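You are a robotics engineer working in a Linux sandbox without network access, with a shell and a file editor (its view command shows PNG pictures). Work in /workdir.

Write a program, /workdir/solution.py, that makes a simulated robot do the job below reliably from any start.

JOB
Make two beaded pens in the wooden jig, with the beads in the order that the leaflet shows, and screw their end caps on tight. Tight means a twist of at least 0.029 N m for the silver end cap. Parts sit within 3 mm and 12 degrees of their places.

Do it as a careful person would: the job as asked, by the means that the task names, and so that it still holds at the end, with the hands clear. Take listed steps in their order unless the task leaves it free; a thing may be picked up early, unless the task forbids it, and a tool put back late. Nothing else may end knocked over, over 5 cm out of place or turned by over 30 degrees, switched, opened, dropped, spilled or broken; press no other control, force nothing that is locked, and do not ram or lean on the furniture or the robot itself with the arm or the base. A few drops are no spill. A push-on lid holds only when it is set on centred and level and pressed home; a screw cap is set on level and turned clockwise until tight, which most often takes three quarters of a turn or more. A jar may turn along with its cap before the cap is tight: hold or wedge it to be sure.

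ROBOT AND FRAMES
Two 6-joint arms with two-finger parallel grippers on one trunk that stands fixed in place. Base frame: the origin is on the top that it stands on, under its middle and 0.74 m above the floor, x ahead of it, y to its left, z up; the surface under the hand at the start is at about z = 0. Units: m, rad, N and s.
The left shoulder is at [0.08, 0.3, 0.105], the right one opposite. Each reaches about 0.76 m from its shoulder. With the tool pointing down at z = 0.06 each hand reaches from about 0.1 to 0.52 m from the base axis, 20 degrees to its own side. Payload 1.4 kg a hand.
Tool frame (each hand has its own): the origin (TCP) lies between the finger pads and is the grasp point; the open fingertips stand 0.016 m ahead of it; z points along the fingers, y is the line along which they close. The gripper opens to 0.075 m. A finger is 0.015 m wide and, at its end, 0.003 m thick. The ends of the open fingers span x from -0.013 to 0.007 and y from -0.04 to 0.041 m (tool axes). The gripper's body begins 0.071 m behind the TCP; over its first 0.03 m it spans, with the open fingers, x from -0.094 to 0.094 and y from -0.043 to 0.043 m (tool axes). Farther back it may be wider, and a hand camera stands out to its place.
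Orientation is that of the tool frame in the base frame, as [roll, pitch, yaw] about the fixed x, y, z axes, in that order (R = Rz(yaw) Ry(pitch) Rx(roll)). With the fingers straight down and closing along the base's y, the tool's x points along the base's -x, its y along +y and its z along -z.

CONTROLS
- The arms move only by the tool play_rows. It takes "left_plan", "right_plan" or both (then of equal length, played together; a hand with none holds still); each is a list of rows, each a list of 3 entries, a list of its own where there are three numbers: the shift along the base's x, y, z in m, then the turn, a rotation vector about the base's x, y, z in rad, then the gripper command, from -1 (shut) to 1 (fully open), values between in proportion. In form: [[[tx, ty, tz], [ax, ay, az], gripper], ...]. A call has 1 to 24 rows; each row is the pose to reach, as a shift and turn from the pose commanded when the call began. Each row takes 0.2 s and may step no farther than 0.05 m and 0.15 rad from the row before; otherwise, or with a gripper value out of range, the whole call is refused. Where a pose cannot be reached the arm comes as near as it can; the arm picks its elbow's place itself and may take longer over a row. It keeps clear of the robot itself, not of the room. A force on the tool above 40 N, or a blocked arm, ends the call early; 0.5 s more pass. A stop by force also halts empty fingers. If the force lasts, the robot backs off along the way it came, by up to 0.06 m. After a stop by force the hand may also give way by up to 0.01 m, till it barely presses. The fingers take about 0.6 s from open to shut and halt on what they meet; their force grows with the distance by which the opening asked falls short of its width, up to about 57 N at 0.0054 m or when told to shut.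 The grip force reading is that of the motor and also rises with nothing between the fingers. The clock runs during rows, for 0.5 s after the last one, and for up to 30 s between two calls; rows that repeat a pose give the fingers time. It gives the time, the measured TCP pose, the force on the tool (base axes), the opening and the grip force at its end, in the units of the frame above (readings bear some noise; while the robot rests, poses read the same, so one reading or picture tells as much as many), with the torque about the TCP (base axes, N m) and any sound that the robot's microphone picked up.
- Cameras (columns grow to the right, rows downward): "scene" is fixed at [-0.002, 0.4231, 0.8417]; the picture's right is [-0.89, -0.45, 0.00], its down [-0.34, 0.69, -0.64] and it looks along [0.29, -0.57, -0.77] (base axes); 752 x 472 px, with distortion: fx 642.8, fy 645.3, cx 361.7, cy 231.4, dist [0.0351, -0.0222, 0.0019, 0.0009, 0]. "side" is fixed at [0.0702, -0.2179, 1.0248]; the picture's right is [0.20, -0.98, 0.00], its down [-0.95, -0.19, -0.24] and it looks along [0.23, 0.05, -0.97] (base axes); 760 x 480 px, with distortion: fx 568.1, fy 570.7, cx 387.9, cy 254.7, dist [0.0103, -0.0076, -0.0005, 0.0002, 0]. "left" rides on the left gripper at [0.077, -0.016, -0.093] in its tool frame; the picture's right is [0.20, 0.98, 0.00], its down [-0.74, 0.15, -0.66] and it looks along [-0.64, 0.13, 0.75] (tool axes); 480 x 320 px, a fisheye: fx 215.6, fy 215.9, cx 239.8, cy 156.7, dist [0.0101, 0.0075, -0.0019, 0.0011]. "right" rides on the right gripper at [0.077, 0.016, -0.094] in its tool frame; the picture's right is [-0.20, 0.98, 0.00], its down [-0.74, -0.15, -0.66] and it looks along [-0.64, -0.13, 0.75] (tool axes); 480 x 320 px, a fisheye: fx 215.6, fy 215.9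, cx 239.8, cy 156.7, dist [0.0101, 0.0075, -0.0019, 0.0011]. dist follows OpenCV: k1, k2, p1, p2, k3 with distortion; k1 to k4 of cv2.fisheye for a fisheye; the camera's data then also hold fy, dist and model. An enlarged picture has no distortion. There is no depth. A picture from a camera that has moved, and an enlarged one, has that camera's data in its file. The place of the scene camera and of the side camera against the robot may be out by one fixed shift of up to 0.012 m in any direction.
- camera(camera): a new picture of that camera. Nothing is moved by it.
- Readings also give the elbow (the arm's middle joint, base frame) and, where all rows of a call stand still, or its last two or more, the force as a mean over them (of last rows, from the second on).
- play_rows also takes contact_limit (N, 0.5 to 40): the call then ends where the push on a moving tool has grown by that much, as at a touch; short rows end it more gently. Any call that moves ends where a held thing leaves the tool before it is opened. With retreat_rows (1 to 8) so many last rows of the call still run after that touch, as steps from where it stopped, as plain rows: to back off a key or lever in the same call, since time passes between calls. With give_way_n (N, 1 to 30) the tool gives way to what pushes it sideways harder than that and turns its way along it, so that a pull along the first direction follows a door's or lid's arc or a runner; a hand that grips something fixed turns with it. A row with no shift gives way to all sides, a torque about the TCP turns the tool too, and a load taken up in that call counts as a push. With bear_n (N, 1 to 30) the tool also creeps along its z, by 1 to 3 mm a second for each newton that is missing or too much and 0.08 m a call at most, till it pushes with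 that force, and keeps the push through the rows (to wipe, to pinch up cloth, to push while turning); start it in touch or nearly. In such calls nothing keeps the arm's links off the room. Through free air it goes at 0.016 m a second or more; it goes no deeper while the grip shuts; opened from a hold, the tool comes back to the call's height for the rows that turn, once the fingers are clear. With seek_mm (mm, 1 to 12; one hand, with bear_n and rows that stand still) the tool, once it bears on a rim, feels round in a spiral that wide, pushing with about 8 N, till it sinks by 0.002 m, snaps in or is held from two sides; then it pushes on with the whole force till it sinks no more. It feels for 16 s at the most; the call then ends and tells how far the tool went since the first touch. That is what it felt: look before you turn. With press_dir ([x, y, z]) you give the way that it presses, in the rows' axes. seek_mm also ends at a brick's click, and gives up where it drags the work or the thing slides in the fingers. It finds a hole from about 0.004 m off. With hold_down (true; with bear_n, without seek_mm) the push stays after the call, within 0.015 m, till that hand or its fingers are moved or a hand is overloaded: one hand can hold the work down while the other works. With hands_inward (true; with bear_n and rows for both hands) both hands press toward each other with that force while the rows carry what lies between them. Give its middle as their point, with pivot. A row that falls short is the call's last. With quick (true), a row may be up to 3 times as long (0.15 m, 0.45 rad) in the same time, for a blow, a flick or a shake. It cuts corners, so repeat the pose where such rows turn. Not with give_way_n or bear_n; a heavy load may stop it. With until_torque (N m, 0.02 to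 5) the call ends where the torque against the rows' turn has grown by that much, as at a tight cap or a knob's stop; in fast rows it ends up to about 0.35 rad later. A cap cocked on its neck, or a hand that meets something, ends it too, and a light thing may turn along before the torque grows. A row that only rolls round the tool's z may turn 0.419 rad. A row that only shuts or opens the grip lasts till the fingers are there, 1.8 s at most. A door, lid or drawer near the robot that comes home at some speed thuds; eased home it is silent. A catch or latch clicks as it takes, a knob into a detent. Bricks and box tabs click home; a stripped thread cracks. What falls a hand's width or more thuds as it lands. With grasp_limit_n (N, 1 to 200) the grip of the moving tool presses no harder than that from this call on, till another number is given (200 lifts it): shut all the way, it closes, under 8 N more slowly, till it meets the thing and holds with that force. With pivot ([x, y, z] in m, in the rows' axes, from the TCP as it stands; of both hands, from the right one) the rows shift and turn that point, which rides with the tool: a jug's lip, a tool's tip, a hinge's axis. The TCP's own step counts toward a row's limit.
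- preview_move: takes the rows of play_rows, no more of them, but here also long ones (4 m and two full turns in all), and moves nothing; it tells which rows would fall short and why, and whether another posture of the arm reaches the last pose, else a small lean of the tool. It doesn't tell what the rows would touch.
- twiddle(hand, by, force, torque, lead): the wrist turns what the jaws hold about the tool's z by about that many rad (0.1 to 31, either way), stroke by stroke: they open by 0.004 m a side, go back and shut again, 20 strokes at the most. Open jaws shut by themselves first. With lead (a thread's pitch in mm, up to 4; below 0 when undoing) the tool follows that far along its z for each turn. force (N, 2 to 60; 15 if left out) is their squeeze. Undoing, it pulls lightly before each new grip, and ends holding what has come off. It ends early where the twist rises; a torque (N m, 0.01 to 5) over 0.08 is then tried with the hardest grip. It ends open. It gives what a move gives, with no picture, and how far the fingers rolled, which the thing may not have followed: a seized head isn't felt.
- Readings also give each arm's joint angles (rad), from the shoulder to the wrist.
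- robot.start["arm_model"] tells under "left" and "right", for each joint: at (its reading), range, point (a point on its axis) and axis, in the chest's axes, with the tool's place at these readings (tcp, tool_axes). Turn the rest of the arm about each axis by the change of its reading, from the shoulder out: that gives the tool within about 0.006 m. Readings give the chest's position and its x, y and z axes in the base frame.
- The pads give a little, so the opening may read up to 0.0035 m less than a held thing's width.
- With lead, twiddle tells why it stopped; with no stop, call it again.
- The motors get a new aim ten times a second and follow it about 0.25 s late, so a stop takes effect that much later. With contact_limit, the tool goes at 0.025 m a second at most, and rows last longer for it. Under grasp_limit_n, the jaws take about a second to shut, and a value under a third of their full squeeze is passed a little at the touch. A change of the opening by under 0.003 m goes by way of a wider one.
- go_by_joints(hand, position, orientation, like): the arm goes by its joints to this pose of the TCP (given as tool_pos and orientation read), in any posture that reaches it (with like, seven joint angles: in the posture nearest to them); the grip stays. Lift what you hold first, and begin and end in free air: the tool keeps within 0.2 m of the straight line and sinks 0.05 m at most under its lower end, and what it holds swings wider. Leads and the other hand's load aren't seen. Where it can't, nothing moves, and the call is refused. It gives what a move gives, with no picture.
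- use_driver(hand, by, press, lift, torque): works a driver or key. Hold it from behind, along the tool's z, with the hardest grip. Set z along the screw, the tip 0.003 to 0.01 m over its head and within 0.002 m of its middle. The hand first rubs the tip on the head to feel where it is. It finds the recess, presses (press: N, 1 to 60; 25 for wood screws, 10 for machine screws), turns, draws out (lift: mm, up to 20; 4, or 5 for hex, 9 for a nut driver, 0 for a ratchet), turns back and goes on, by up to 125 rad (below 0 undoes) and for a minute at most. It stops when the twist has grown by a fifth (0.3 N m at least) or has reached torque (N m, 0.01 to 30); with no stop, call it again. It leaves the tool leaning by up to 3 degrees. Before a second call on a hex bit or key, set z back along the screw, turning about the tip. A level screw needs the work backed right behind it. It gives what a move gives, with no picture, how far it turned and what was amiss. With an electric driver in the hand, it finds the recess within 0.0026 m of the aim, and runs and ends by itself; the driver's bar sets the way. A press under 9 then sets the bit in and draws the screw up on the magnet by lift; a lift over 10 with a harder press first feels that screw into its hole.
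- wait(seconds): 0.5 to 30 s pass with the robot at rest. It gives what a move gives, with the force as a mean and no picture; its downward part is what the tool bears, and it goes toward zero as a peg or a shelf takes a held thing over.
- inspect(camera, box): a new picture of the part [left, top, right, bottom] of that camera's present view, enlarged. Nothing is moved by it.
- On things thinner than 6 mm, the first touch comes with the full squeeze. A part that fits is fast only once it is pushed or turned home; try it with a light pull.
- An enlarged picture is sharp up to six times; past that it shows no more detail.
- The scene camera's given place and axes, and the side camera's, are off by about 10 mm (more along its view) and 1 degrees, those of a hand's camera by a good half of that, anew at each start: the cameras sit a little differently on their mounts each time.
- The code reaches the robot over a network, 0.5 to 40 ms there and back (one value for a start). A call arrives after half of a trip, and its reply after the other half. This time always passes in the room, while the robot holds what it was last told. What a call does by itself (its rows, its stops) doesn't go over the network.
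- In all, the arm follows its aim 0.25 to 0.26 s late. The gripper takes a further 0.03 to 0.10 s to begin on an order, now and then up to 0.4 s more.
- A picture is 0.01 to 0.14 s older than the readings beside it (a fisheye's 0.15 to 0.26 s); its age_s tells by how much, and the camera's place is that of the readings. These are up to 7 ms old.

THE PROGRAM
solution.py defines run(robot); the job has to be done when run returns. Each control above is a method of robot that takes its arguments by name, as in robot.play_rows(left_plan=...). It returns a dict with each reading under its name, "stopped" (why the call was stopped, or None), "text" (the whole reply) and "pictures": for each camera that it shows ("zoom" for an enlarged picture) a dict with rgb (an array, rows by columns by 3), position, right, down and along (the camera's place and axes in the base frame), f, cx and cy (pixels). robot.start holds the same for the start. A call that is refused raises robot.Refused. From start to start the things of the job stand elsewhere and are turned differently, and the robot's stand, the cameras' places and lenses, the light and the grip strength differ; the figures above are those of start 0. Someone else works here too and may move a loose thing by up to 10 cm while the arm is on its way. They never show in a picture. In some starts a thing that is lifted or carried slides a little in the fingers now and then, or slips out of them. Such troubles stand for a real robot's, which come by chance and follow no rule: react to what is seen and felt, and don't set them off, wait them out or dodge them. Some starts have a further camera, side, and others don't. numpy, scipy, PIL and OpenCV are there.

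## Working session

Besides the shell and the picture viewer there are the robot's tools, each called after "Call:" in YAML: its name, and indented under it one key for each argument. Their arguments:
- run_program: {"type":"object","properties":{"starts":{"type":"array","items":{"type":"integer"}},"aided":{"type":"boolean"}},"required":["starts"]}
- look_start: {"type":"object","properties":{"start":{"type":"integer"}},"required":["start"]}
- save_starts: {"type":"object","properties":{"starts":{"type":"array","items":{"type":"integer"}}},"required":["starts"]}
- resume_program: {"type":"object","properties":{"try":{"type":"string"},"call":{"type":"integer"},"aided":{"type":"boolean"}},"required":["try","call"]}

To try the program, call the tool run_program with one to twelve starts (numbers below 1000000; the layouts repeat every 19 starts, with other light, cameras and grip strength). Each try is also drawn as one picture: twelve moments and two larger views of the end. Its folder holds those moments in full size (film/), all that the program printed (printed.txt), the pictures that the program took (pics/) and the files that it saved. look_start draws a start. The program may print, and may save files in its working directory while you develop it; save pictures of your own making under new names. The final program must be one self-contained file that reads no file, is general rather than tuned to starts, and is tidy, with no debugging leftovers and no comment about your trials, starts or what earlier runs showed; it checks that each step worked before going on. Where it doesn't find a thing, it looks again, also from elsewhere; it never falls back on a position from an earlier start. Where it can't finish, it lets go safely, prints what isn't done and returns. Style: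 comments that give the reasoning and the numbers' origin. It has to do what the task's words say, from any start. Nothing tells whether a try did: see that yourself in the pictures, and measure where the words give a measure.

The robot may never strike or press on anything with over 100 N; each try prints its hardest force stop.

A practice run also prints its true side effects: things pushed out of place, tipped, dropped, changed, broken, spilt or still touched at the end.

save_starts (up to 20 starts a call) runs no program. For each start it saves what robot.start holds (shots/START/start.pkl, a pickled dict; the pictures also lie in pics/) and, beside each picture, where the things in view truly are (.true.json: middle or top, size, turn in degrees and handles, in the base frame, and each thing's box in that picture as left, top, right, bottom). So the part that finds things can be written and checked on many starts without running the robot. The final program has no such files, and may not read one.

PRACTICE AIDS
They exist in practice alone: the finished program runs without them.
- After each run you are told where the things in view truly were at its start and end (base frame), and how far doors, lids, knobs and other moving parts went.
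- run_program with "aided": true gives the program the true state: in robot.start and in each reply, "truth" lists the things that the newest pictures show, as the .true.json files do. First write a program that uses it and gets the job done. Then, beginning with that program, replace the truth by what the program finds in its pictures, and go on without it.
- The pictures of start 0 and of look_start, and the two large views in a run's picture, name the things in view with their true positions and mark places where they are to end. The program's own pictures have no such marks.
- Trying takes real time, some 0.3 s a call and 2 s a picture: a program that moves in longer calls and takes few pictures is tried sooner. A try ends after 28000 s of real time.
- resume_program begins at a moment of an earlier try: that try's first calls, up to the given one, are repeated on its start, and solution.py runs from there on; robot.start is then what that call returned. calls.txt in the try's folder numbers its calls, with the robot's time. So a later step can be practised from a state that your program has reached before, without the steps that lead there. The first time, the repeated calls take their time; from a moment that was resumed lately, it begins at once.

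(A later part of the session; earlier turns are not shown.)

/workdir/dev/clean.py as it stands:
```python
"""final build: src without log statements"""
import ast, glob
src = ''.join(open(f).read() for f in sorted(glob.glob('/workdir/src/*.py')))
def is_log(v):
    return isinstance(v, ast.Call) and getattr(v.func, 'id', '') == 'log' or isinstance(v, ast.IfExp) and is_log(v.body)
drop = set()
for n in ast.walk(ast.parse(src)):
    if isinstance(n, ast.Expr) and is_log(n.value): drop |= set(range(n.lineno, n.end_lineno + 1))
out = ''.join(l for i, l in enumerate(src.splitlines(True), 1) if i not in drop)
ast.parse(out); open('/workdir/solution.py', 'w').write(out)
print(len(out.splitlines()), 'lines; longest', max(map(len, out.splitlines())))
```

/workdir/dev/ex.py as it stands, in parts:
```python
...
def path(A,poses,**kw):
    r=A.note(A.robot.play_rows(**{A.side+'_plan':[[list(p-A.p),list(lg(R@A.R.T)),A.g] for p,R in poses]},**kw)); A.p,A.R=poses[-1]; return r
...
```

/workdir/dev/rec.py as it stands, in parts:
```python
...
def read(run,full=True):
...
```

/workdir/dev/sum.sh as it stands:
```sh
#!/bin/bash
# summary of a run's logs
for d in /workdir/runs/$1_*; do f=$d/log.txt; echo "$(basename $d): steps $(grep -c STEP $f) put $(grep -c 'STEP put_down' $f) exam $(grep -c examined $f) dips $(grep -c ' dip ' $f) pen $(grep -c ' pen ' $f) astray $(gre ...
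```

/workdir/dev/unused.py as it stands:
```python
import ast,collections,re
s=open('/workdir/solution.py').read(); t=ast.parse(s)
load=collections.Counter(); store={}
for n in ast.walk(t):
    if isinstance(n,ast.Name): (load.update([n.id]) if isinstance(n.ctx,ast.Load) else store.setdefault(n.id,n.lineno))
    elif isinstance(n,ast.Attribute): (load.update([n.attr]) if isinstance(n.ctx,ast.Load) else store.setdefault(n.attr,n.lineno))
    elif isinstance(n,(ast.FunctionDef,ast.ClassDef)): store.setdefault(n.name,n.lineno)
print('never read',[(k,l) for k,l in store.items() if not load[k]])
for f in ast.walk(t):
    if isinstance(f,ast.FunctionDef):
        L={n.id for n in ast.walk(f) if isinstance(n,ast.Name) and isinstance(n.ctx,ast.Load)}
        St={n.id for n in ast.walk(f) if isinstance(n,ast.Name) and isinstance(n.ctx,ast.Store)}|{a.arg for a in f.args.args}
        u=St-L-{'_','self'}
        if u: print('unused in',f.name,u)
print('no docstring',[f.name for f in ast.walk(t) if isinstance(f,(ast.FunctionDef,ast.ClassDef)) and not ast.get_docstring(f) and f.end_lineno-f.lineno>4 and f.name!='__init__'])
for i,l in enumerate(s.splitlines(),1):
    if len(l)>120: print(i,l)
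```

Call:
run_program:
  starts: [246,242,243,244,239,229]

```text
start 246: the program ran to its end; ended at 1115 s after 944 calls; force stops 0; side effects: none; picture: runs/065_start246/film.png
truly, at the start (base frame, m): pen blank middle [0.491, 0.286, 0.082], turned -106.0 degrees; purple round bead middle [0.308, 0.292, 0.018], turned -20.0 degrees; black daisy bead middle [0.348, 0.277, 0.019], turned -61.0 degrees; yellow drum bead middle [0.614, 0.168, 0.007], turned 52.0 degrees; pink round bead middle [0.289, 0.139, 0.007], turned 127.0 degrees; pen blank middle [0.469, 0.217, 0.082], turned -106.0 degrees; purple round bead middle [0.339, -0.249, 0.008], turned 106.0 degrees; black daisy bead middle [0.448, 0.029, 0.009], turned 119.0 degrees; yellow drum bead middle [0.405, -0.254, 0.007], turned 131.0 degrees; pink round bead middle [0.187, -0.076, 0.007], turned 147.0 degrees; silver end cap middle [0.538, 0.132, 0.007], turned 115.0 degrees; silver end cap middle [0.201, 0.098, 0.007], turned -54.0 degrees; bead board middle [0.338, 0.297, 0.008], turned -108.0 degrees; pen blank rack middle [0.48, 0.252, 0.02], turned -106.0 degrees; bearing cover middle [0.415, 0.45, 0.005], turned -87.0 degrees; bead board middle [0.355, -0.14, 0.008], turned -90.0 degrees
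truly, at the end (base frame, m): pen blank middle [0.375, 0.1, 0.082], turned -153.0 degrees; purple round bead middle [0.376, 0.101, 0.1], turned -53.0 degrees; black daisy bead middle [0.375, 0.02, 0.117], turned -117.0 degrees; yellow drum bead middle [0.376, 0.101, 0.133], turned 8.0 degrees; pink round bead middle [0.375, 0.02, 0.146], turned 101.0 degrees; pen blank middle [0.375, 0.02, 0.082], turned 146.0 degrees; purple round bead middle [0.375, 0.02, 0.1], turned 138.0 degrees; black daisy bead middle [0.375, 0.101, 0.117], turned 173.0 degrees; yellow drum bead middle [0.375, 0.02, 0.133], turned 158.0 degrees; pink round bead middle [0.376, 0.101, 0.146], turned -178.0 degrees; silver end cap middle [0.375, 0.101, 0.159], turned 7.0 degrees; silver end cap middle [0.375, 0.02, 0.159], turned -120.0 degrees; bead board middle [0.338, 0.297, 0.008], turned -108.0 degrees; crank handle middle [0.287, 0.471, 0.009], turned -90.0 degrees; bead board middle [0.355, -0.14, 0.008], turned -90.0 degrees; bearing cover middle [0.415, 0.45, 0.005], turned -87.0 degrees
Trouble: the load has slipped out of the fingers
Both pens are made.

start 242: the program ran to its end; ended at 1059 s after 839 calls; force stops 0; side effects: none; picture: runs/065_start242/film.png
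truly, at the start (base frame, m): pen blank middle [0.494, 0.061, 0.082], turned -91.0 degrees; purple round bead middle [0.68, -0.014, 0.008], turned -6.0 degrees; black daisy bead middle [0.203, 0.09, 0.009], turned 160.0 degrees; yellow drum bead middle [0.354, 0.058, 0.017], turned 152.0 degrees; pink round bead middle [0.272, 0.071, 0.007], turned 15.0 degrees; pen blank middle [0.489, -0.01, 0.082], turned -91.0 degrees; purple round bead middle [0.257, -0.397, 0.008], turned 179.0 degrees; black daisy bead middle [0.209, -0.328, 0.009], turned 114.0 degrees; yellow drum bead middle [0.298, -0.135, 0.007], turned 2.0 degrees; pink round bead middle [0.251, -0.073, 0.007], turned -136.0 degrees; silver end cap middle [0.406, 0.149, 0.007], turned 59.0 degrees; silver end cap middle [0.234, -0.243, 0.007], turned 45.0 degrees; bearing cover middle [0.415, 0.31, 0.005], turned -93.0 degrees; bearing cover middle [0.415, 0.25, 0.005], turned -87.0 degrees; bead board middle [0.355, -0.34, 0.008], turned -90.0 degrees; crank handle middle [0.287, 0.271, 0.009], turned -90.0 degrees
truly, at the end (base frame, m): pen blank middle [0.375, -0.18, 0.082], turned -154.0 degrees; purple round bead middle [0.375, -0.18, 0.1], turned -40.0 degrees; black daisy bead middle [0.375, -0.1, 0.117], turned 133.0 degrees; yellow drum bead middle [0.374, -0.1, 0.133], turned 155.0 degrees; pink round bead middle [0.375, -0.18, 0.146], turned -21.0 degrees; pen blank middle [0.375, -0.1, 0.082], turned -155.0 degrees; purple round bead middle [0.374, -0.1, 0.1], turned -86.0 degrees; black daisy bead middle [0.375, -0.18, 0.117], turned -162.0 degrees; yellow drum bead middle [0.375, -0.18, 0.133], turned -14.0 degrees; pink round bead middle [0.374, -0.1, 0.146], turned -146.0 degrees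; silver end cap middle [0.375, -0.1, 0.159], turned -30.0 degrees; silver end cap middle [0.375, -0.18, 0.159], turned 34.0 degrees; crank handle middle [0.287, 0.271, 0.009], turned -90.0 degrees; thumb nut middle [0.275, 0.44, 0.008], turned 90.0 degrees; bead board middle [0.355, -0.34, 0.008], turned -90.0 degrees; bearing cover middle [0.415, 0.31, 0.005], turned -93.0 degrees
Both pens are made.

start 243: the program ran to its end; ended at 1102 s after 863 calls; force stops 0; side effects: none; picture: runs/065_start243/film.png
truly, at the start (base frame, m): pen blank middle [0.446, 0.227, 0.082], turned -108.0 degrees; purple round bead middle [0.245, -0.108, 0.008], turned 1.0 degrees; black daisy bead middle [0.278, 0.294, 0.009], turned 71.0 degrees; yellow drum bead middle [0.223, 0.072, 0.007], turned 25.0 degrees; pink round bead middle [0.375, 0.054, 0.007], turned -122.0 degrees; pen blank middle [0.421, 0.159, 0.082], turned -108.0 degrees; purple round bead middle [0.208, -0.247, 0.008], turned -46.0 degrees; black daisy bead middle [0.221, -0.31, 0.009], turned -143.0 degrees; yellow drum bead middle [0.388, -0.094, 0.007], turned 47.0 degrees; pink round bead middle [0.379, -0.006, 0.007], turned -9.0 degrees; silver end cap middle [0.226, -0.012, 0.007], turned 135.0 degrees; silver end cap middle [0.379, -0.166, 0.006], turned 166.0 degrees; bearing cover middle [0.365, 0.35, 0.005], turned -87.0 degrees; pen blank rack middle [0.434, 0.193, 0.02], turned -108.0 degrees; bead board middle [0.321, -0.242, 0.008], turned -90.0 degrees; leaflet middle [0.546, -0.234, 0.133], turned -90.0 degrees
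truly, at the end (base frame, m): pen blank middle [0.325, 0.0, 0.082], turned -155.0 degrees; purple round bead middle [0.325, 0.0, 0.1], turned 5.0 degrees; black daisy bead middle [0.325, 0.0, 0.117], turned -5.0 degrees; yellow drum bead middle [0.325, 0.0, 0.133], turned 28.0 degrees; pink round bead middle [0.325, -0.08, 0.146], turned -109.0 degrees; pen blank middle [0.325, -0.08, 0.082], turned 144.0 degrees; purple round bead middle [0.325, -0.08, 0.1], turned 27.0 degrees; black daisy bead middle [0.325, -0.08, 0.117], turned -64.0 degrees; yellow drum bead middle [0.325, -0.08, 0.133], turned 99.0 degrees; pink round bead middle [0.325, 0.0, 0.146], turned 152.0 degrees; silver end cap middle [0.325, 0.0, 0.159], turned 57.0 degrees; silver end cap middle [0.325, -0.08, 0.159], turned 144.0 degrees; crank handle middle [0.237, 0.371, 0.009], turned -90.0 degrees; bead board middle [0.321, -0.242, 0.008], turned -90.0 degrees; bearing cover middle [0.365, 0.35, 0.005], turned -87.0 degrees; bead board middle [0.305, 0.16, 0.008], turned -90.0 degrees
Both pens are made.

start 244: the program ran to its end; ended at 1055 s after 888 calls; force stops 0; side effects: none; picture: runs/065_start244/film.png
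truly, at the start (base frame, m): pen blank middle [0.491, 0.255, 0.082], turned -93.0 degrees; purple round bead middle [0.27, 0.153, 0.008], turned -172.0 degrees; black daisy bead middle [0.442, 0.108, 0.009], turned 71.0 degrees; yellow drum bead middle [0.336, 0.29, 0.017], turned -118.0 degrees; pink round bead middle [0.62, 0.19, 0.007], turned 45.0 degrees; pen blank middle [0.484, 0.183, 0.082], turned -93.0 degrees; purple round bead middle [0.433, -0.182, 0.008], turned -79.0 degrees; black daisy bead middle [0.327, -0.335, 0.009], turned 128.0 degrees; yellow drum bead middle [0.266, -0.143, 0.007], turned 107.0 degrees; pink round bead middle [0.426, 0.008, 0.007], turned 114.0 degrees; silver end cap middle [0.297, 0.012, 0.007], turned -147.0 degrees; silver end cap middle [0.439, -0.074, 0.007], turned -91.0 degrees; bead board middle [0.373, 0.242, 0.008], turned -98.0 degrees; pen blank rack middle [0.487, 0.219, 0.02], turned -93.0 degrees; bearing cover middle [0.415, 0.4, 0.005], turned -87.0 degrees; bead board middle [0.355, -0.19, 0.008], turned -90.0 degrees
truly, at the end (base frame, m): pen blank middle [0.375, 0.05, 0.082], turned -145.0 degrees; purple round bead middle [0.374, -0.03, 0.1], turned 152.0 degrees; black daisy bead middle [0.375, 0.05, 0.117], turned 141.0 degrees; yellow drum bead middle [0.375, 0.05, 0.133], turned 145.0 degrees; pink round bead middle [0.374, -0.03, 0.146], turned -46.0 degrees; pen blank middle [0.375, -0.03, 0.082], turned 148.0 degrees; purple round bead middle [0.375, 0.05, 0.1], turned -55.0 degrees; black daisy bead middle [0.374, -0.03, 0.117], turned 175.0 degrees; yellow drum bead middle [0.374, -0.03, 0.133], turned 103.0 degrees; pink round bead middle [0.375, 0.05, 0.146], turned -164.0 degrees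; silver end cap middle [0.375, 0.049, 0.159], turned 151.0 degrees; silver end cap middle [0.374, -0.03, 0.159], turned 129.0 degrees; crank handle middle [0.287, 0.421, 0.009], turned -90.0 degrees; bead board middle [0.374, 0.241, 0.008], turned -99.0 degrees; bead board middle [0.355, -0.19, 0.008], turned -90.0 degrees; bearing cover middle [0.415, 0.4, 0.005], turned -87.0 degrees
Trouble: the purple bead is not where it was seen
Both pens are made.

start 239: the program ran to its end; ended at 1035 s after 841 calls; force stops 0; side effects: none; picture: runs/065_start239/film.png
truly, at the start (base frame, m): pen blank middle [0.439, 0.329, 0.082], turned -89.0 degrees; purple round bead middle [0.413, 0.162, 0.008], turned -79.0 degrees; black daisy bead middle [0.393, 0.102, 0.009], turned 71.0 degrees; yellow drum bead middle [0.108, 0.152, 0.007], turned -88.0 degrees; pink round bead middle [0.501, 0.321, 0.007], turned -176.0 degrees; pen blank middle [0.437, 0.257, 0.082], turned -89.0 degrees; purple round bead middle [0.133, -0.198, 0.008], turned -96.0 degrees; black daisy bead middle [0.199, -0.156, 0.009], turned 83.0 degrees; yellow drum bead middle [0.169, 0.105, 0.007], turned 128.0 degrees; pink round bead middle [0.388, -0.113, 0.007], turned -65.0 degrees; silver end cap middle [0.262, 0.103, 0.007], turned 170.0 degrees; silver end cap middle [0.421, 0.015, 0.007], turned 59.0 degrees; pen blank rack middle [0.437, 0.293, 0.02], turned -89.0 degrees; bead board middle [0.305, 0.31, 0.008], turned -90.0 degrees; bead board middle [0.305, -0.09, 0.008], turned -90.0 degrees; leaflet middle [0.589, 0.01, 0.133], turned -90.0 degrees
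truly, at the end (base frame, m): pen blank middle [0.325, 0.07, 0.082], turned -95.0 degrees; purple round bead middle [0.325, 0.07, 0.1], turned -79.0 degrees; black daisy bead middle [0.325, 0.15, 0.117], turned 44.0 degrees; yellow drum bead middle [0.325, 0.07, 0.133], turned -158.0 degrees; pink round bead middle [0.325, 0.15, 0.146], turned 149.0 degrees; pen blank middle [0.325, 0.15, 0.082], turned -96.0 degrees; purple round bead middle [0.325, 0.151, 0.1], turned -30.0 degrees; black daisy bead middle [0.325, 0.07, 0.117], turned 97.0 degrees; yellow drum bead middle [0.325, 0.15, 0.133], turned 120.0 degrees; pink round bead middle [0.325, 0.07, 0.146], turned -73.0 degrees; silver end cap middle [0.325, 0.07, 0.159], turned 87.0 degrees; silver end cap middle [0.325, 0.15, 0.159], turned -70.0 degrees; bead board middle [0.305, 0.31, 0.008], turned -90.0 degrees; pen blank rack middle [0.436, 0.293, 0.02], turned -89.0 degrees; crank handle middle [0.237, 0.521, 0.009], turned -90.0 degrees; bead board middle [0.305, -0.09, 0.008], turned -90.0 degrees
Both pens are made.

start 229: the program ran to its end; ended at 1023 s after 827 calls; force stops 0; side effects: none; picture: runs/065_start229/film.png
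truly, at the start (base frame, m): pen blank middle [0.489, 0.254, 0.082], turned -104.0 degrees; purple round bead middle [0.434, 0.353, 0.008], turned -97.0 degrees; black daisy bead middle [0.271, 0.288, 0.019], turned -85.0 degrees; yellow drum bead middle [0.468, 0.317, 0.007], turned -9.0 degrees; pink round bead middle [0.615, 0.237, 0.007], turned -132.0 degrees; pen blank middle [0.469, 0.185, 0.082], turned -104.0 degrees; purple round bead middle [0.244, -0.198, 0.008], turned -17.0 degrees; black daisy bead middle [0.178, 0.019, 0.009], turned 120.0 degrees; yellow drum bead middle [0.3, 0.112, 0.007], turned -168.0 degrees; pink round bead middle [0.447, 0.119, 0.007], turned -149.0 degrees; silver end cap middle [0.34, 0.36, 0.007], turned 69.0 degrees; silver end cap middle [0.245, 0.052, 0.007], turned 180.0 degrees; pen blank rack middle [0.479, 0.22, 0.02], turned -104.0 degrees; bead board middle [0.257, 0.273, 0.008], turned -77.0 degrees; bearing cover middle [0.415, 0.45, 0.005], turned -87.0 degrees; bead board middle [0.355, -0.14, 0.008], turned -90.0 degrees
truly, at the end (base frame, m): pen blank middle [0.375, 0.02, 0.082], turned -155.0 degrees; purple round bead middle [0.375, 0.1, 0.1], turned -147.0 degrees; black daisy bead middle [0.375, 0.02, 0.117], turned -163.0 degrees; yellow drum bead middle [0.375, 0.02, 0.133], turned -28.0 degrees; pink round bead middle [0.375, 0.1, 0.146], turned 153.0 degrees; pen blank middle [0.375, 0.1, 0.082], turned -96.0 degrees; purple round bead middle [0.375, 0.02, 0.1], turned 37.0 degrees; black daisy bead middle [0.375, 0.1, 0.117], turned 143.0 degrees; yellow drum bead middle [0.375, 0.1, 0.133], turned 175.0 degrees; pink round bead middle [0.375, 0.02, 0.146], turned -118.0 degrees; silver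 end cap middle [0.375, 0.02, 0.159], turned -67.0 degrees; silver end cap middle [0.375, 0.1, 0.159], turned 48.0 degrees; bead board middle [0.258, 0.273, 0.008], turned -77.0 degrees; crank handle middle [0.287, 0.471, 0.009], turned -90.0 degrees; bead board middle [0.355, -0.14, 0.008], turned -90.0 degrees; bearing cover middle [0.415, 0.45, 0.005], turned -87.0 degrees
Both pens are made.
```

```bash
cd /workdir; dev/sum.sh 065; grep -B8 -A8 TROUBLE runs/065_start246/log.txt | cut -c1-180;  grep -B6 -A8 TROUBLE runs/065_start244/log.txt | cut -c1-180; grep -E " cap [0-9]" runs/065_start24[26]/log.txt | awk '{printf "%s:%s ", $4, $6}'
```

```text
065_start229: steps 27 put 0 exam 0 dips 10 pen 6 astray 0 strokes left:23 left:23  tight 0.319@4.89 0.444@4.89  475 MB | 
065_start239: steps 27 put 0 exam 0 dips 10 pen 6 astray 0 strokes left:23 left:23  tight 0.349@4.89 0.479@4.58  450 MB | 
065_start242: steps 29 put 1 exam 0 dips 10 pen 6 astray 1 strokes right:23 right:23  tight 0.209@4.89 0.297@4.89  475 MB | 
065_start243: steps 32 put 2 exam 1 dips 10 pen 6 astray 0 strokes right:23 left:23  tight 0.411@4.89 0.353@4.58  504 MB | 
065_start244: steps 29 put 0 exam 1 dips 10 pen 6 astray 0 strokes right:23 left:23  tight 0.333@4.58 0.315@4.58  444 MB |  1 purple bead is not where it was seen ;
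065_start246: steps 30 put 0 exam 0 dips 11 pen 6 astray 1 strokes left:23 left:23  tight 0.364@4.89 0.162@4.89  502 MB |  1 load has slipped out of the fingers ;
460/410s f94 pick [202.0 98.0 6.5] [0.0 0.0 1000.0] right 0.725 1.22 0.55 True
467/420s f95 seen 0.636 0 True [-1.0 0.9 -1.4]
469/422s f95 down [0.2 -0.5 1.5]
470/424s f95 width 0.0118
471/425s f95 STEP thread
471/425s f95 posts right 2.65 0.000437 [1.1 1.3]
473/427s f95 ASTRAY stopped in row 1 (right hand): the held thing left the tool; the commanded pose is now the measured one [-458.1 136.3 -706.5 585.7 -56.6 -99.4]
474/428s f95 slip [200.4 92.6 66.6]
475/429s f95 TROUBLE the load has slipped out of the fingers 
475/429s f95 STEP survey_again
559/500s f95 chart end202,96 end542,134
559/500s f95 STEP fetch_part end cap
561/500s f95 pick [202.0 96.0 6.5] [0.0 0.0 1000.0] left 0.743 -1.22 0.55 True
566/510s f96 seen 0.765 0 True [-1.7 0.2 2.0]
568/513s f96 down [1.1 0.3 0.9]
569/514s f96 width 0.0115
570/516s f96 STEP thread
147/148s f24 pick [430.5 -181.7 7.4] [0.0 0.0 1000.0] right 0.727 0.349 0.55 True
152/154s f25 seen 0.213 -0.25 False [6.3 10.4 14.8]
155/156s f26 seen 0.0889 -0.25 False [-5.1 -1.2 -1.6]
158/158s f27 seen 0.101 -0.25 False [-11.7 -3.3 7.3]
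162/161s f28 axis 0 [0.0 -707.1 707.1]
162/161s f28 examined [0.0 0.0 1000.0]
162/161s f28 TROUBLE the purple bead is not where it was seen 
162/161s f28 STEP survey_again
246/230s f28 chart pur267,152 pur446,-125 dai328,-340 dai444,108 yel264,-143 yel337,292 pin617,192 pin425,7 end440,-74 end296,12
246/230s f28 STEP fetch_part purple bead
248/230s f28 pick [267.4 151.7 7.4] [0.0 0.0 1000.0] right 0.727 1.22 0.55 True
253/243s f29 seen 0.657 0.5 True [0.9 0.4 1.9]
255/245s f29 down [0.0 0.6 1.4]
256/247s f29 width 0.0167
257/248s f29 STEP thread
0:1.93 0.306:1.93 0.611:1.78 0.917:1.61 1.22:1.45 1.53:1.32 1.83:1.16 2.14:1.04 2.44:0.851 2.75:0.623 3.06:0.483 3.36:0.421 3.67:0.255 3.97:0.309 4.28:0.242 4.58:0.214 4.89:0.209 0:2.18 0.306:1.99 0.611:1.82 0.917:1.7 1.22:1.54 1.53:1.39 1.83:1.22 2.14:1.11 2.44:0.944 2.75:0.772 3.06:0.664 3.36:0.523 3.67:0.365 3.97:0.306 4.28:0.283 4.58:0.304 4.89:0.297 0:2.3 0.306:2.21 0.611:2.04 0.917:1.86 1.22:1.68 1.53:1.53 1.83:1.36 2.14:1.17 2.44:1.06 2.75:0.885 3.06:0.716 3.36:0.585 3.67:0.392 3.97:0.326 4.28:0.329 4.58:0.328 4.89:0.364 0:2.01 0.306:1.94 0.611:1.84 0.917:1.64 1.22:1.52 1.53:1.35 1.83:1.2 2.14:1.04 2.44:0.871 2.75:0.713 3.06:0.543 3.36:0.379 3.67:0.193 3.97:0.133 4.28:0.168 4.58:0.156 4.89:0.162 
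```

View /workdir/runs/065_start246/film.png

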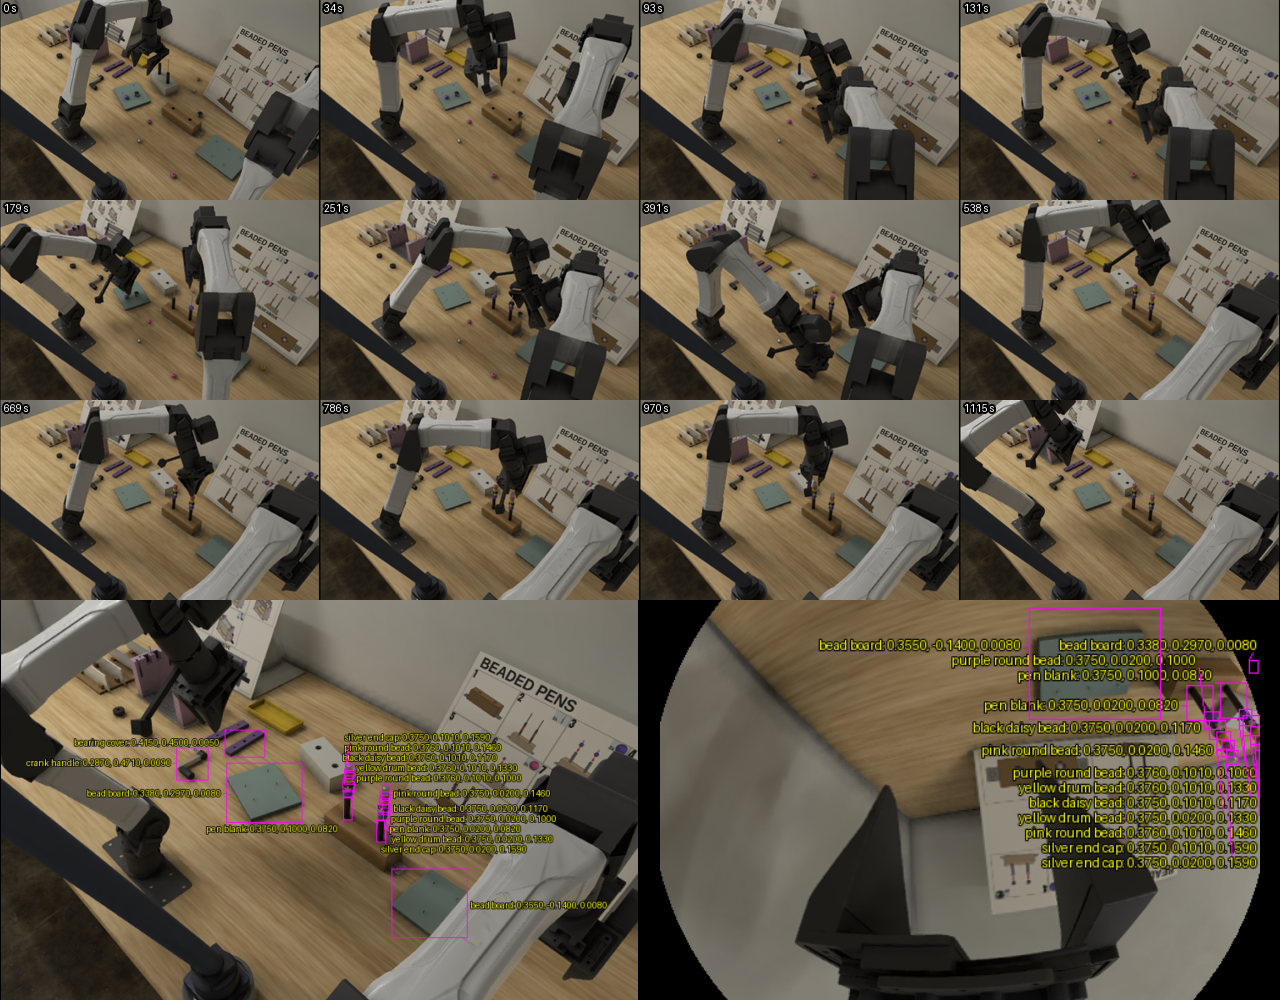

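```bash
cd /workdir && grep -B5 -A5 ASTRAY runs/065_start242/log.txt | cut -c1-200; grep -E "pick|put |exam|seen|width 0.01[2-9]|posts" runs/065_start243/log.txt | cut -c1-150 | head -60; grep -B3 -A12 " dip " runs/065_start246/log.txt | grep -E " dip " | cut -c1-100
```

```text
154/166s f26 seen 0.73 0.5 True [8.3 -3.5 6.6]
158/170s f26 down [0.9 -0.2 1.5]
159/171s f26 width 0.0168
160/173s f26 STEP put_down
160/173s f26 put [270.6 -28.2 7.7] 6.02 0.728 0.0675
162/179s f26 ASTRAY stopped in row 14 (left hand): the arm was blocked; the commanded pose is now the measured one [1.5 -16.9 43.2 -11.5 2.7 4.2]
168/185s f26 STEP fetch_part purple bead
170/185s f26 pick [272.1 -30.7 7.4] [0.0 0.0 1000.0] right 0.725 0.873 0.55 True
177/194s f27 seen 0.713 0.5 True [1.0 -2.2 2.5]
182/198s f27 down [1.9 0.9 1.1]
183/200s f27 width 0.0169
71/73s f7 posts left 4.92 0.0371 [1.4 1.5 1.8]
111/120s f16 posts left 4.55 0.0202 [1.8 1.9 2.2]
145/154s f24 pick [206.0 -246.4 7.4] [0.0 0.0 1000.0] right 1.07 -0.698 0.55 True
151/163s f25 seen 0.722 0.5 True [0.2 -0.8 2.3]
154/167s f25 width 0.0175
155/168s f25 posts right 2.65 0.000952 [1.6 1.7]
180/188s f32 pick [243.3 -107.1 7.4] [0.0 0.0 1000.0] left 0.727 -1.05 0.55 True
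187/198s f33 seen 0.726 0.429 True [0.6 0.3 1.8]
190/201s f33 width 0.017
191/203s f33 posts left 2.65 0.00025 [1.4 1.5]
215/220s f40 pick [222.0 -312.0 8.9] [0.0 0.0 1000.0] right 0.914 -0.873 0.55 True
220/229s f41 seen 0.697 0.5 True [-3.0 2.9 3.2]
224/235s f41 posts right 2.65 0.000766 [1.6 1.7]
248/253s f48 pick [280.0 298.0 8.9] [0.0 0.0 1000.0] left 0.762 0.349 0.55 True
253/260s f49 seen 0.72 0.5 True [-1.7 0.0 2.9]
257/266s f49 posts left 2.65 0.00023 [1.4 1.5]
283/287s f56 pick [387.2 -93.7 7.0] [0.0 0.0 1000.0] left 2.79 -2.09 0.66 True
290/296s f57 seen 0.74 0.5 True [0.8 2.4 3.0]
295/301s f57 width 0.0141
296/303s f57 posts left 2.65 0.00136 [1.3 1.4]
320/321s f64 pick [221.5 74.2 7.0] [0.0 0.0 1000.0] left 0.726 -1.05 0.55 True
325/326s f65 seen 0.829 0.41 True [0.4 1.2 1.6]
328/330s f65 width 0.0145
329/332s f65 posts left 2.65 0.000258 [1.4 1.5]
353/347s f72 pick [375.2 58.4 6.3] [0.0 0.0 1000.0] left 1.27 -1.4 0.66 True
358/355s f73 seen 0.749 0.5 True [0.5 -2.0 2.4]
362/360s f73 width 0.0157
363/362s f73 posts left 2.65 0.0015 [1.3 1.4]
394/384s f82 pick [379.4 -3.5 6.3] [0.0 0.0 1000.0] left 9.13 0.873 -0.45 False
399/392s f83 seen 0.721 0.497 True [-2.2 -1.4 4.8]
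404/398s f83 width 0.0151
405/399s f83 put [205.9 72.7 6.3] 4.74 -0.457 0
413/414s f83 pick [205.2 72.8 6.3] [0.0 0.0 1000.0] right 0.728 1.22 0.55 True
420/426s f84 seen 0.717 0.5 True [-2.1 -5.5 3.0]
423/430s f84 width 0.0147
424/432s f84 posts right 2.65 0.00123 [1.4 1.5]
449/451s f91 pick [380.0 -168.0 6.5] [0.0 0.0 1000.0] right 0.754 0.698 0.55 True
454/457s f92 seen 0.252 0 True [-9.4 -4.0 6.1]
457/459s f93 seen 0.273 0 True [0.3 3.2 -0.4]
460/461s f94 seen 0.307 0 True [-10.8 -4.5 10.6]
472/476s f97 examined [258.8 965.9 0.0] 0.62 0.538 0.685
474/476s f97 pick [379.1 -166.2 6.4] [258.8 965.9 0.0] left 11 -1.83 0.66 False
481/488s f98 seen 0.664 0 True [0.3 5.5 5.3]
487/494s f98 put [205.9 72.7 9.0] 7.51 -0.903 0.603
494/505s f98 pick [205.4 72.8 6.5] [0.0 0.0 1000.0] right 0.727 1.22 0.55 True
501/517s f99 seen 0.725 0 True [-0.2 -11.2 3.0]
506/524s f99 posts right 2.65 0.000686 [1.6 1.7]
681/805s f123 pick [226.0 -8.0 6.5] [0.0 0.0 1000.0] left 0.725 -1.05 0.55 True
688/820s f124 seen 0.738 0 True [-1.8 -0.7 2.1]
692/825s f124 posts left 2.65 0.00028 [1.4 1.5]
175/169s f31 dip [0.2 -0.2 -7.5]
209/199s f39 dip [1.6 -0.8 1.6]
231/212s f45 dip [-0.8 -0.4 -7.4]
265/243s f53 dip [0.1 0.1 -9.1]
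300/272s f61 dip [0.3 0.2 -8.0]
337/305s f69 dip [0.1 0.0 -7.5]
378/342s f77 dip [0.1 -0.3 -8.3]
417/375s f85 dip [-0.4 -0.1 -5.0]
454/407s f93 dip [0.1 -0.2 -9.5]
590/531s f102 dip [0.4 0.1 -3.7]
796/845s f131 dip [0.3 -0.6 -3.4]
```

```bash
cd /workdir && cat > tmp/q.py <<'E'
import sys; sys.path[:0]=['/workdir/dev','/workdir']
from rec import *
import numpy as np
L=read(sys.argv[1],False)[1:]
for k in range(int(sys.argv[2]),int(sys.argv[3])):
    n,kw,r=L[k]
    if isinstance(r,str): print(k,n,r[:200]); continue
    side=sys.argv[4]
    print(k,n,[ (a,len(b)) for a,b in kw.items() if 'plan' in a], r.get('time'), r.get(side+'_tool_pos'), r.get(side+'_joint angles'), r.get(side+'_contact_force'), r.get('stopped'), r['text'][:300] if n=='preview_move' else '')
    if r.get('stopped'): print(np.array([x[0]+x[1] for x in kw[side+'_plan']]).round(3))
E
python3 tmp/q.py 065_start242 158 166 left
```

```text
158 play_rows [('left_plan', 1)] 171.5 [0.6751, -0.0145, 0.042] [0.384, 1.161, 0.0, 0.702, 0.265, 1.311, 0.452] [-1.9, 1.5, 0.6] None 
159 play_rows [('left_plan', 5)] 173.0 [0.6766, -0.0119, 0.0966] [0.379, 1.169, 0.0, 0.48, 0.464, 1.311, 0.452] [-5.2, 2.3, -0.5] None 
160 preview_move [('left_plan', 15)] None None None None None every row is in reach
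161 play_rows [('left_plan', 14)] 179.5 [0.2644, -0.0424, 0.0999] [0.977, -0.14, 0.0, 2.416, -0.157, 1.618, 0.74] [1.1, -0.3, 0.6] stopped in row 14 (left hand): the arm was blocked; the commanded pose is now the measured one 
[[-0.012  0.008  0.032 -0.002 -0.008 -0.001]
 [-0.028  0.017  0.062 -0.005 -0.015 -0.001]
 [-0.047  0.027  0.089 -0.007 -0.023 -0.002]
 [-0.07   0.038  0.113 -0.009 -0.031 -0.003]
 [-0.071  0.035  0.109 -0.007 -0.022 -0.002]
 [-0.104  0.009  0.105 -0.011 -0.009 -0.022]
 [-0.139 -0.012  0.098 -0.016  0.004 -0.043]
 [-0.178 -0.028  0.09  -0.02   0.016 -0.063]
 [-0.218 -0.04   0.08  -0.024  0.027 -0.083]
 [-0.259 -0.046  0.068 -0.028  0.038 -0.103]
 [-0.3   -0.047  0.054 -0.032  0.048 -0.123]
 [-0.34  -0.044  0.038 -0.036  0.057 -0.143]
 [-0.379 -0.035  0.021 -0.04   0.066 -0.163]
 [-0.417 -0.022  0.002 -0.044  0.074 -0.183]]
162 go_by_joints [] 180.2 [0.2689, -0.0484, 0.1117] [0.977, -0.138, 0.0, 2.386, -0.155, 1.618, 0.738] [0.5, -0.6, 0.6] None 
163 preview_move [('left_plan', 3)] None None None None None every row is in reach
164 play_rows [('left_plan', 1)] 181.0 [0.2609, -0.0326, 0.0863] [0.969, -0.143, 0.0, 2.456, -0.162, 1.613, 0.744] [0.8, -1.5, -0.6] None 
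165 play_rows [('left_plan', 7)] 182.9 [0.2614, -0.0367, 0.0419] [0.976, -0.003, 0.0, 2.567, -0.442, 1.616, 0.744] [-0.9, 0.6, 2.0] None 
```

```bash
cd /workdir && python3 dev/clean.py && python3 dev/unused.py; grep -n -i -E "log\(|traceback|start [0-9]|trial|run [0-9]|earlier run" solution.py | head; cp solution.py tmp/solution_clean2.py
```

```text
2458 lines; longest 120
never read [('__init__', 88), ('_', 797)]
no docstring ['misses']
203:        """log(red / green), log(blue / green) and log(green) of each pixel."""
204:        r, g, b = cv2.split(np.log(cv2.GaussianBlur(self.rgb.astype(np.float32), (0, 0), 0.7) + 4))
548:# Colours are log(red / green) and log(blue / green) less those of the table, which cancels a camera's cast.
```

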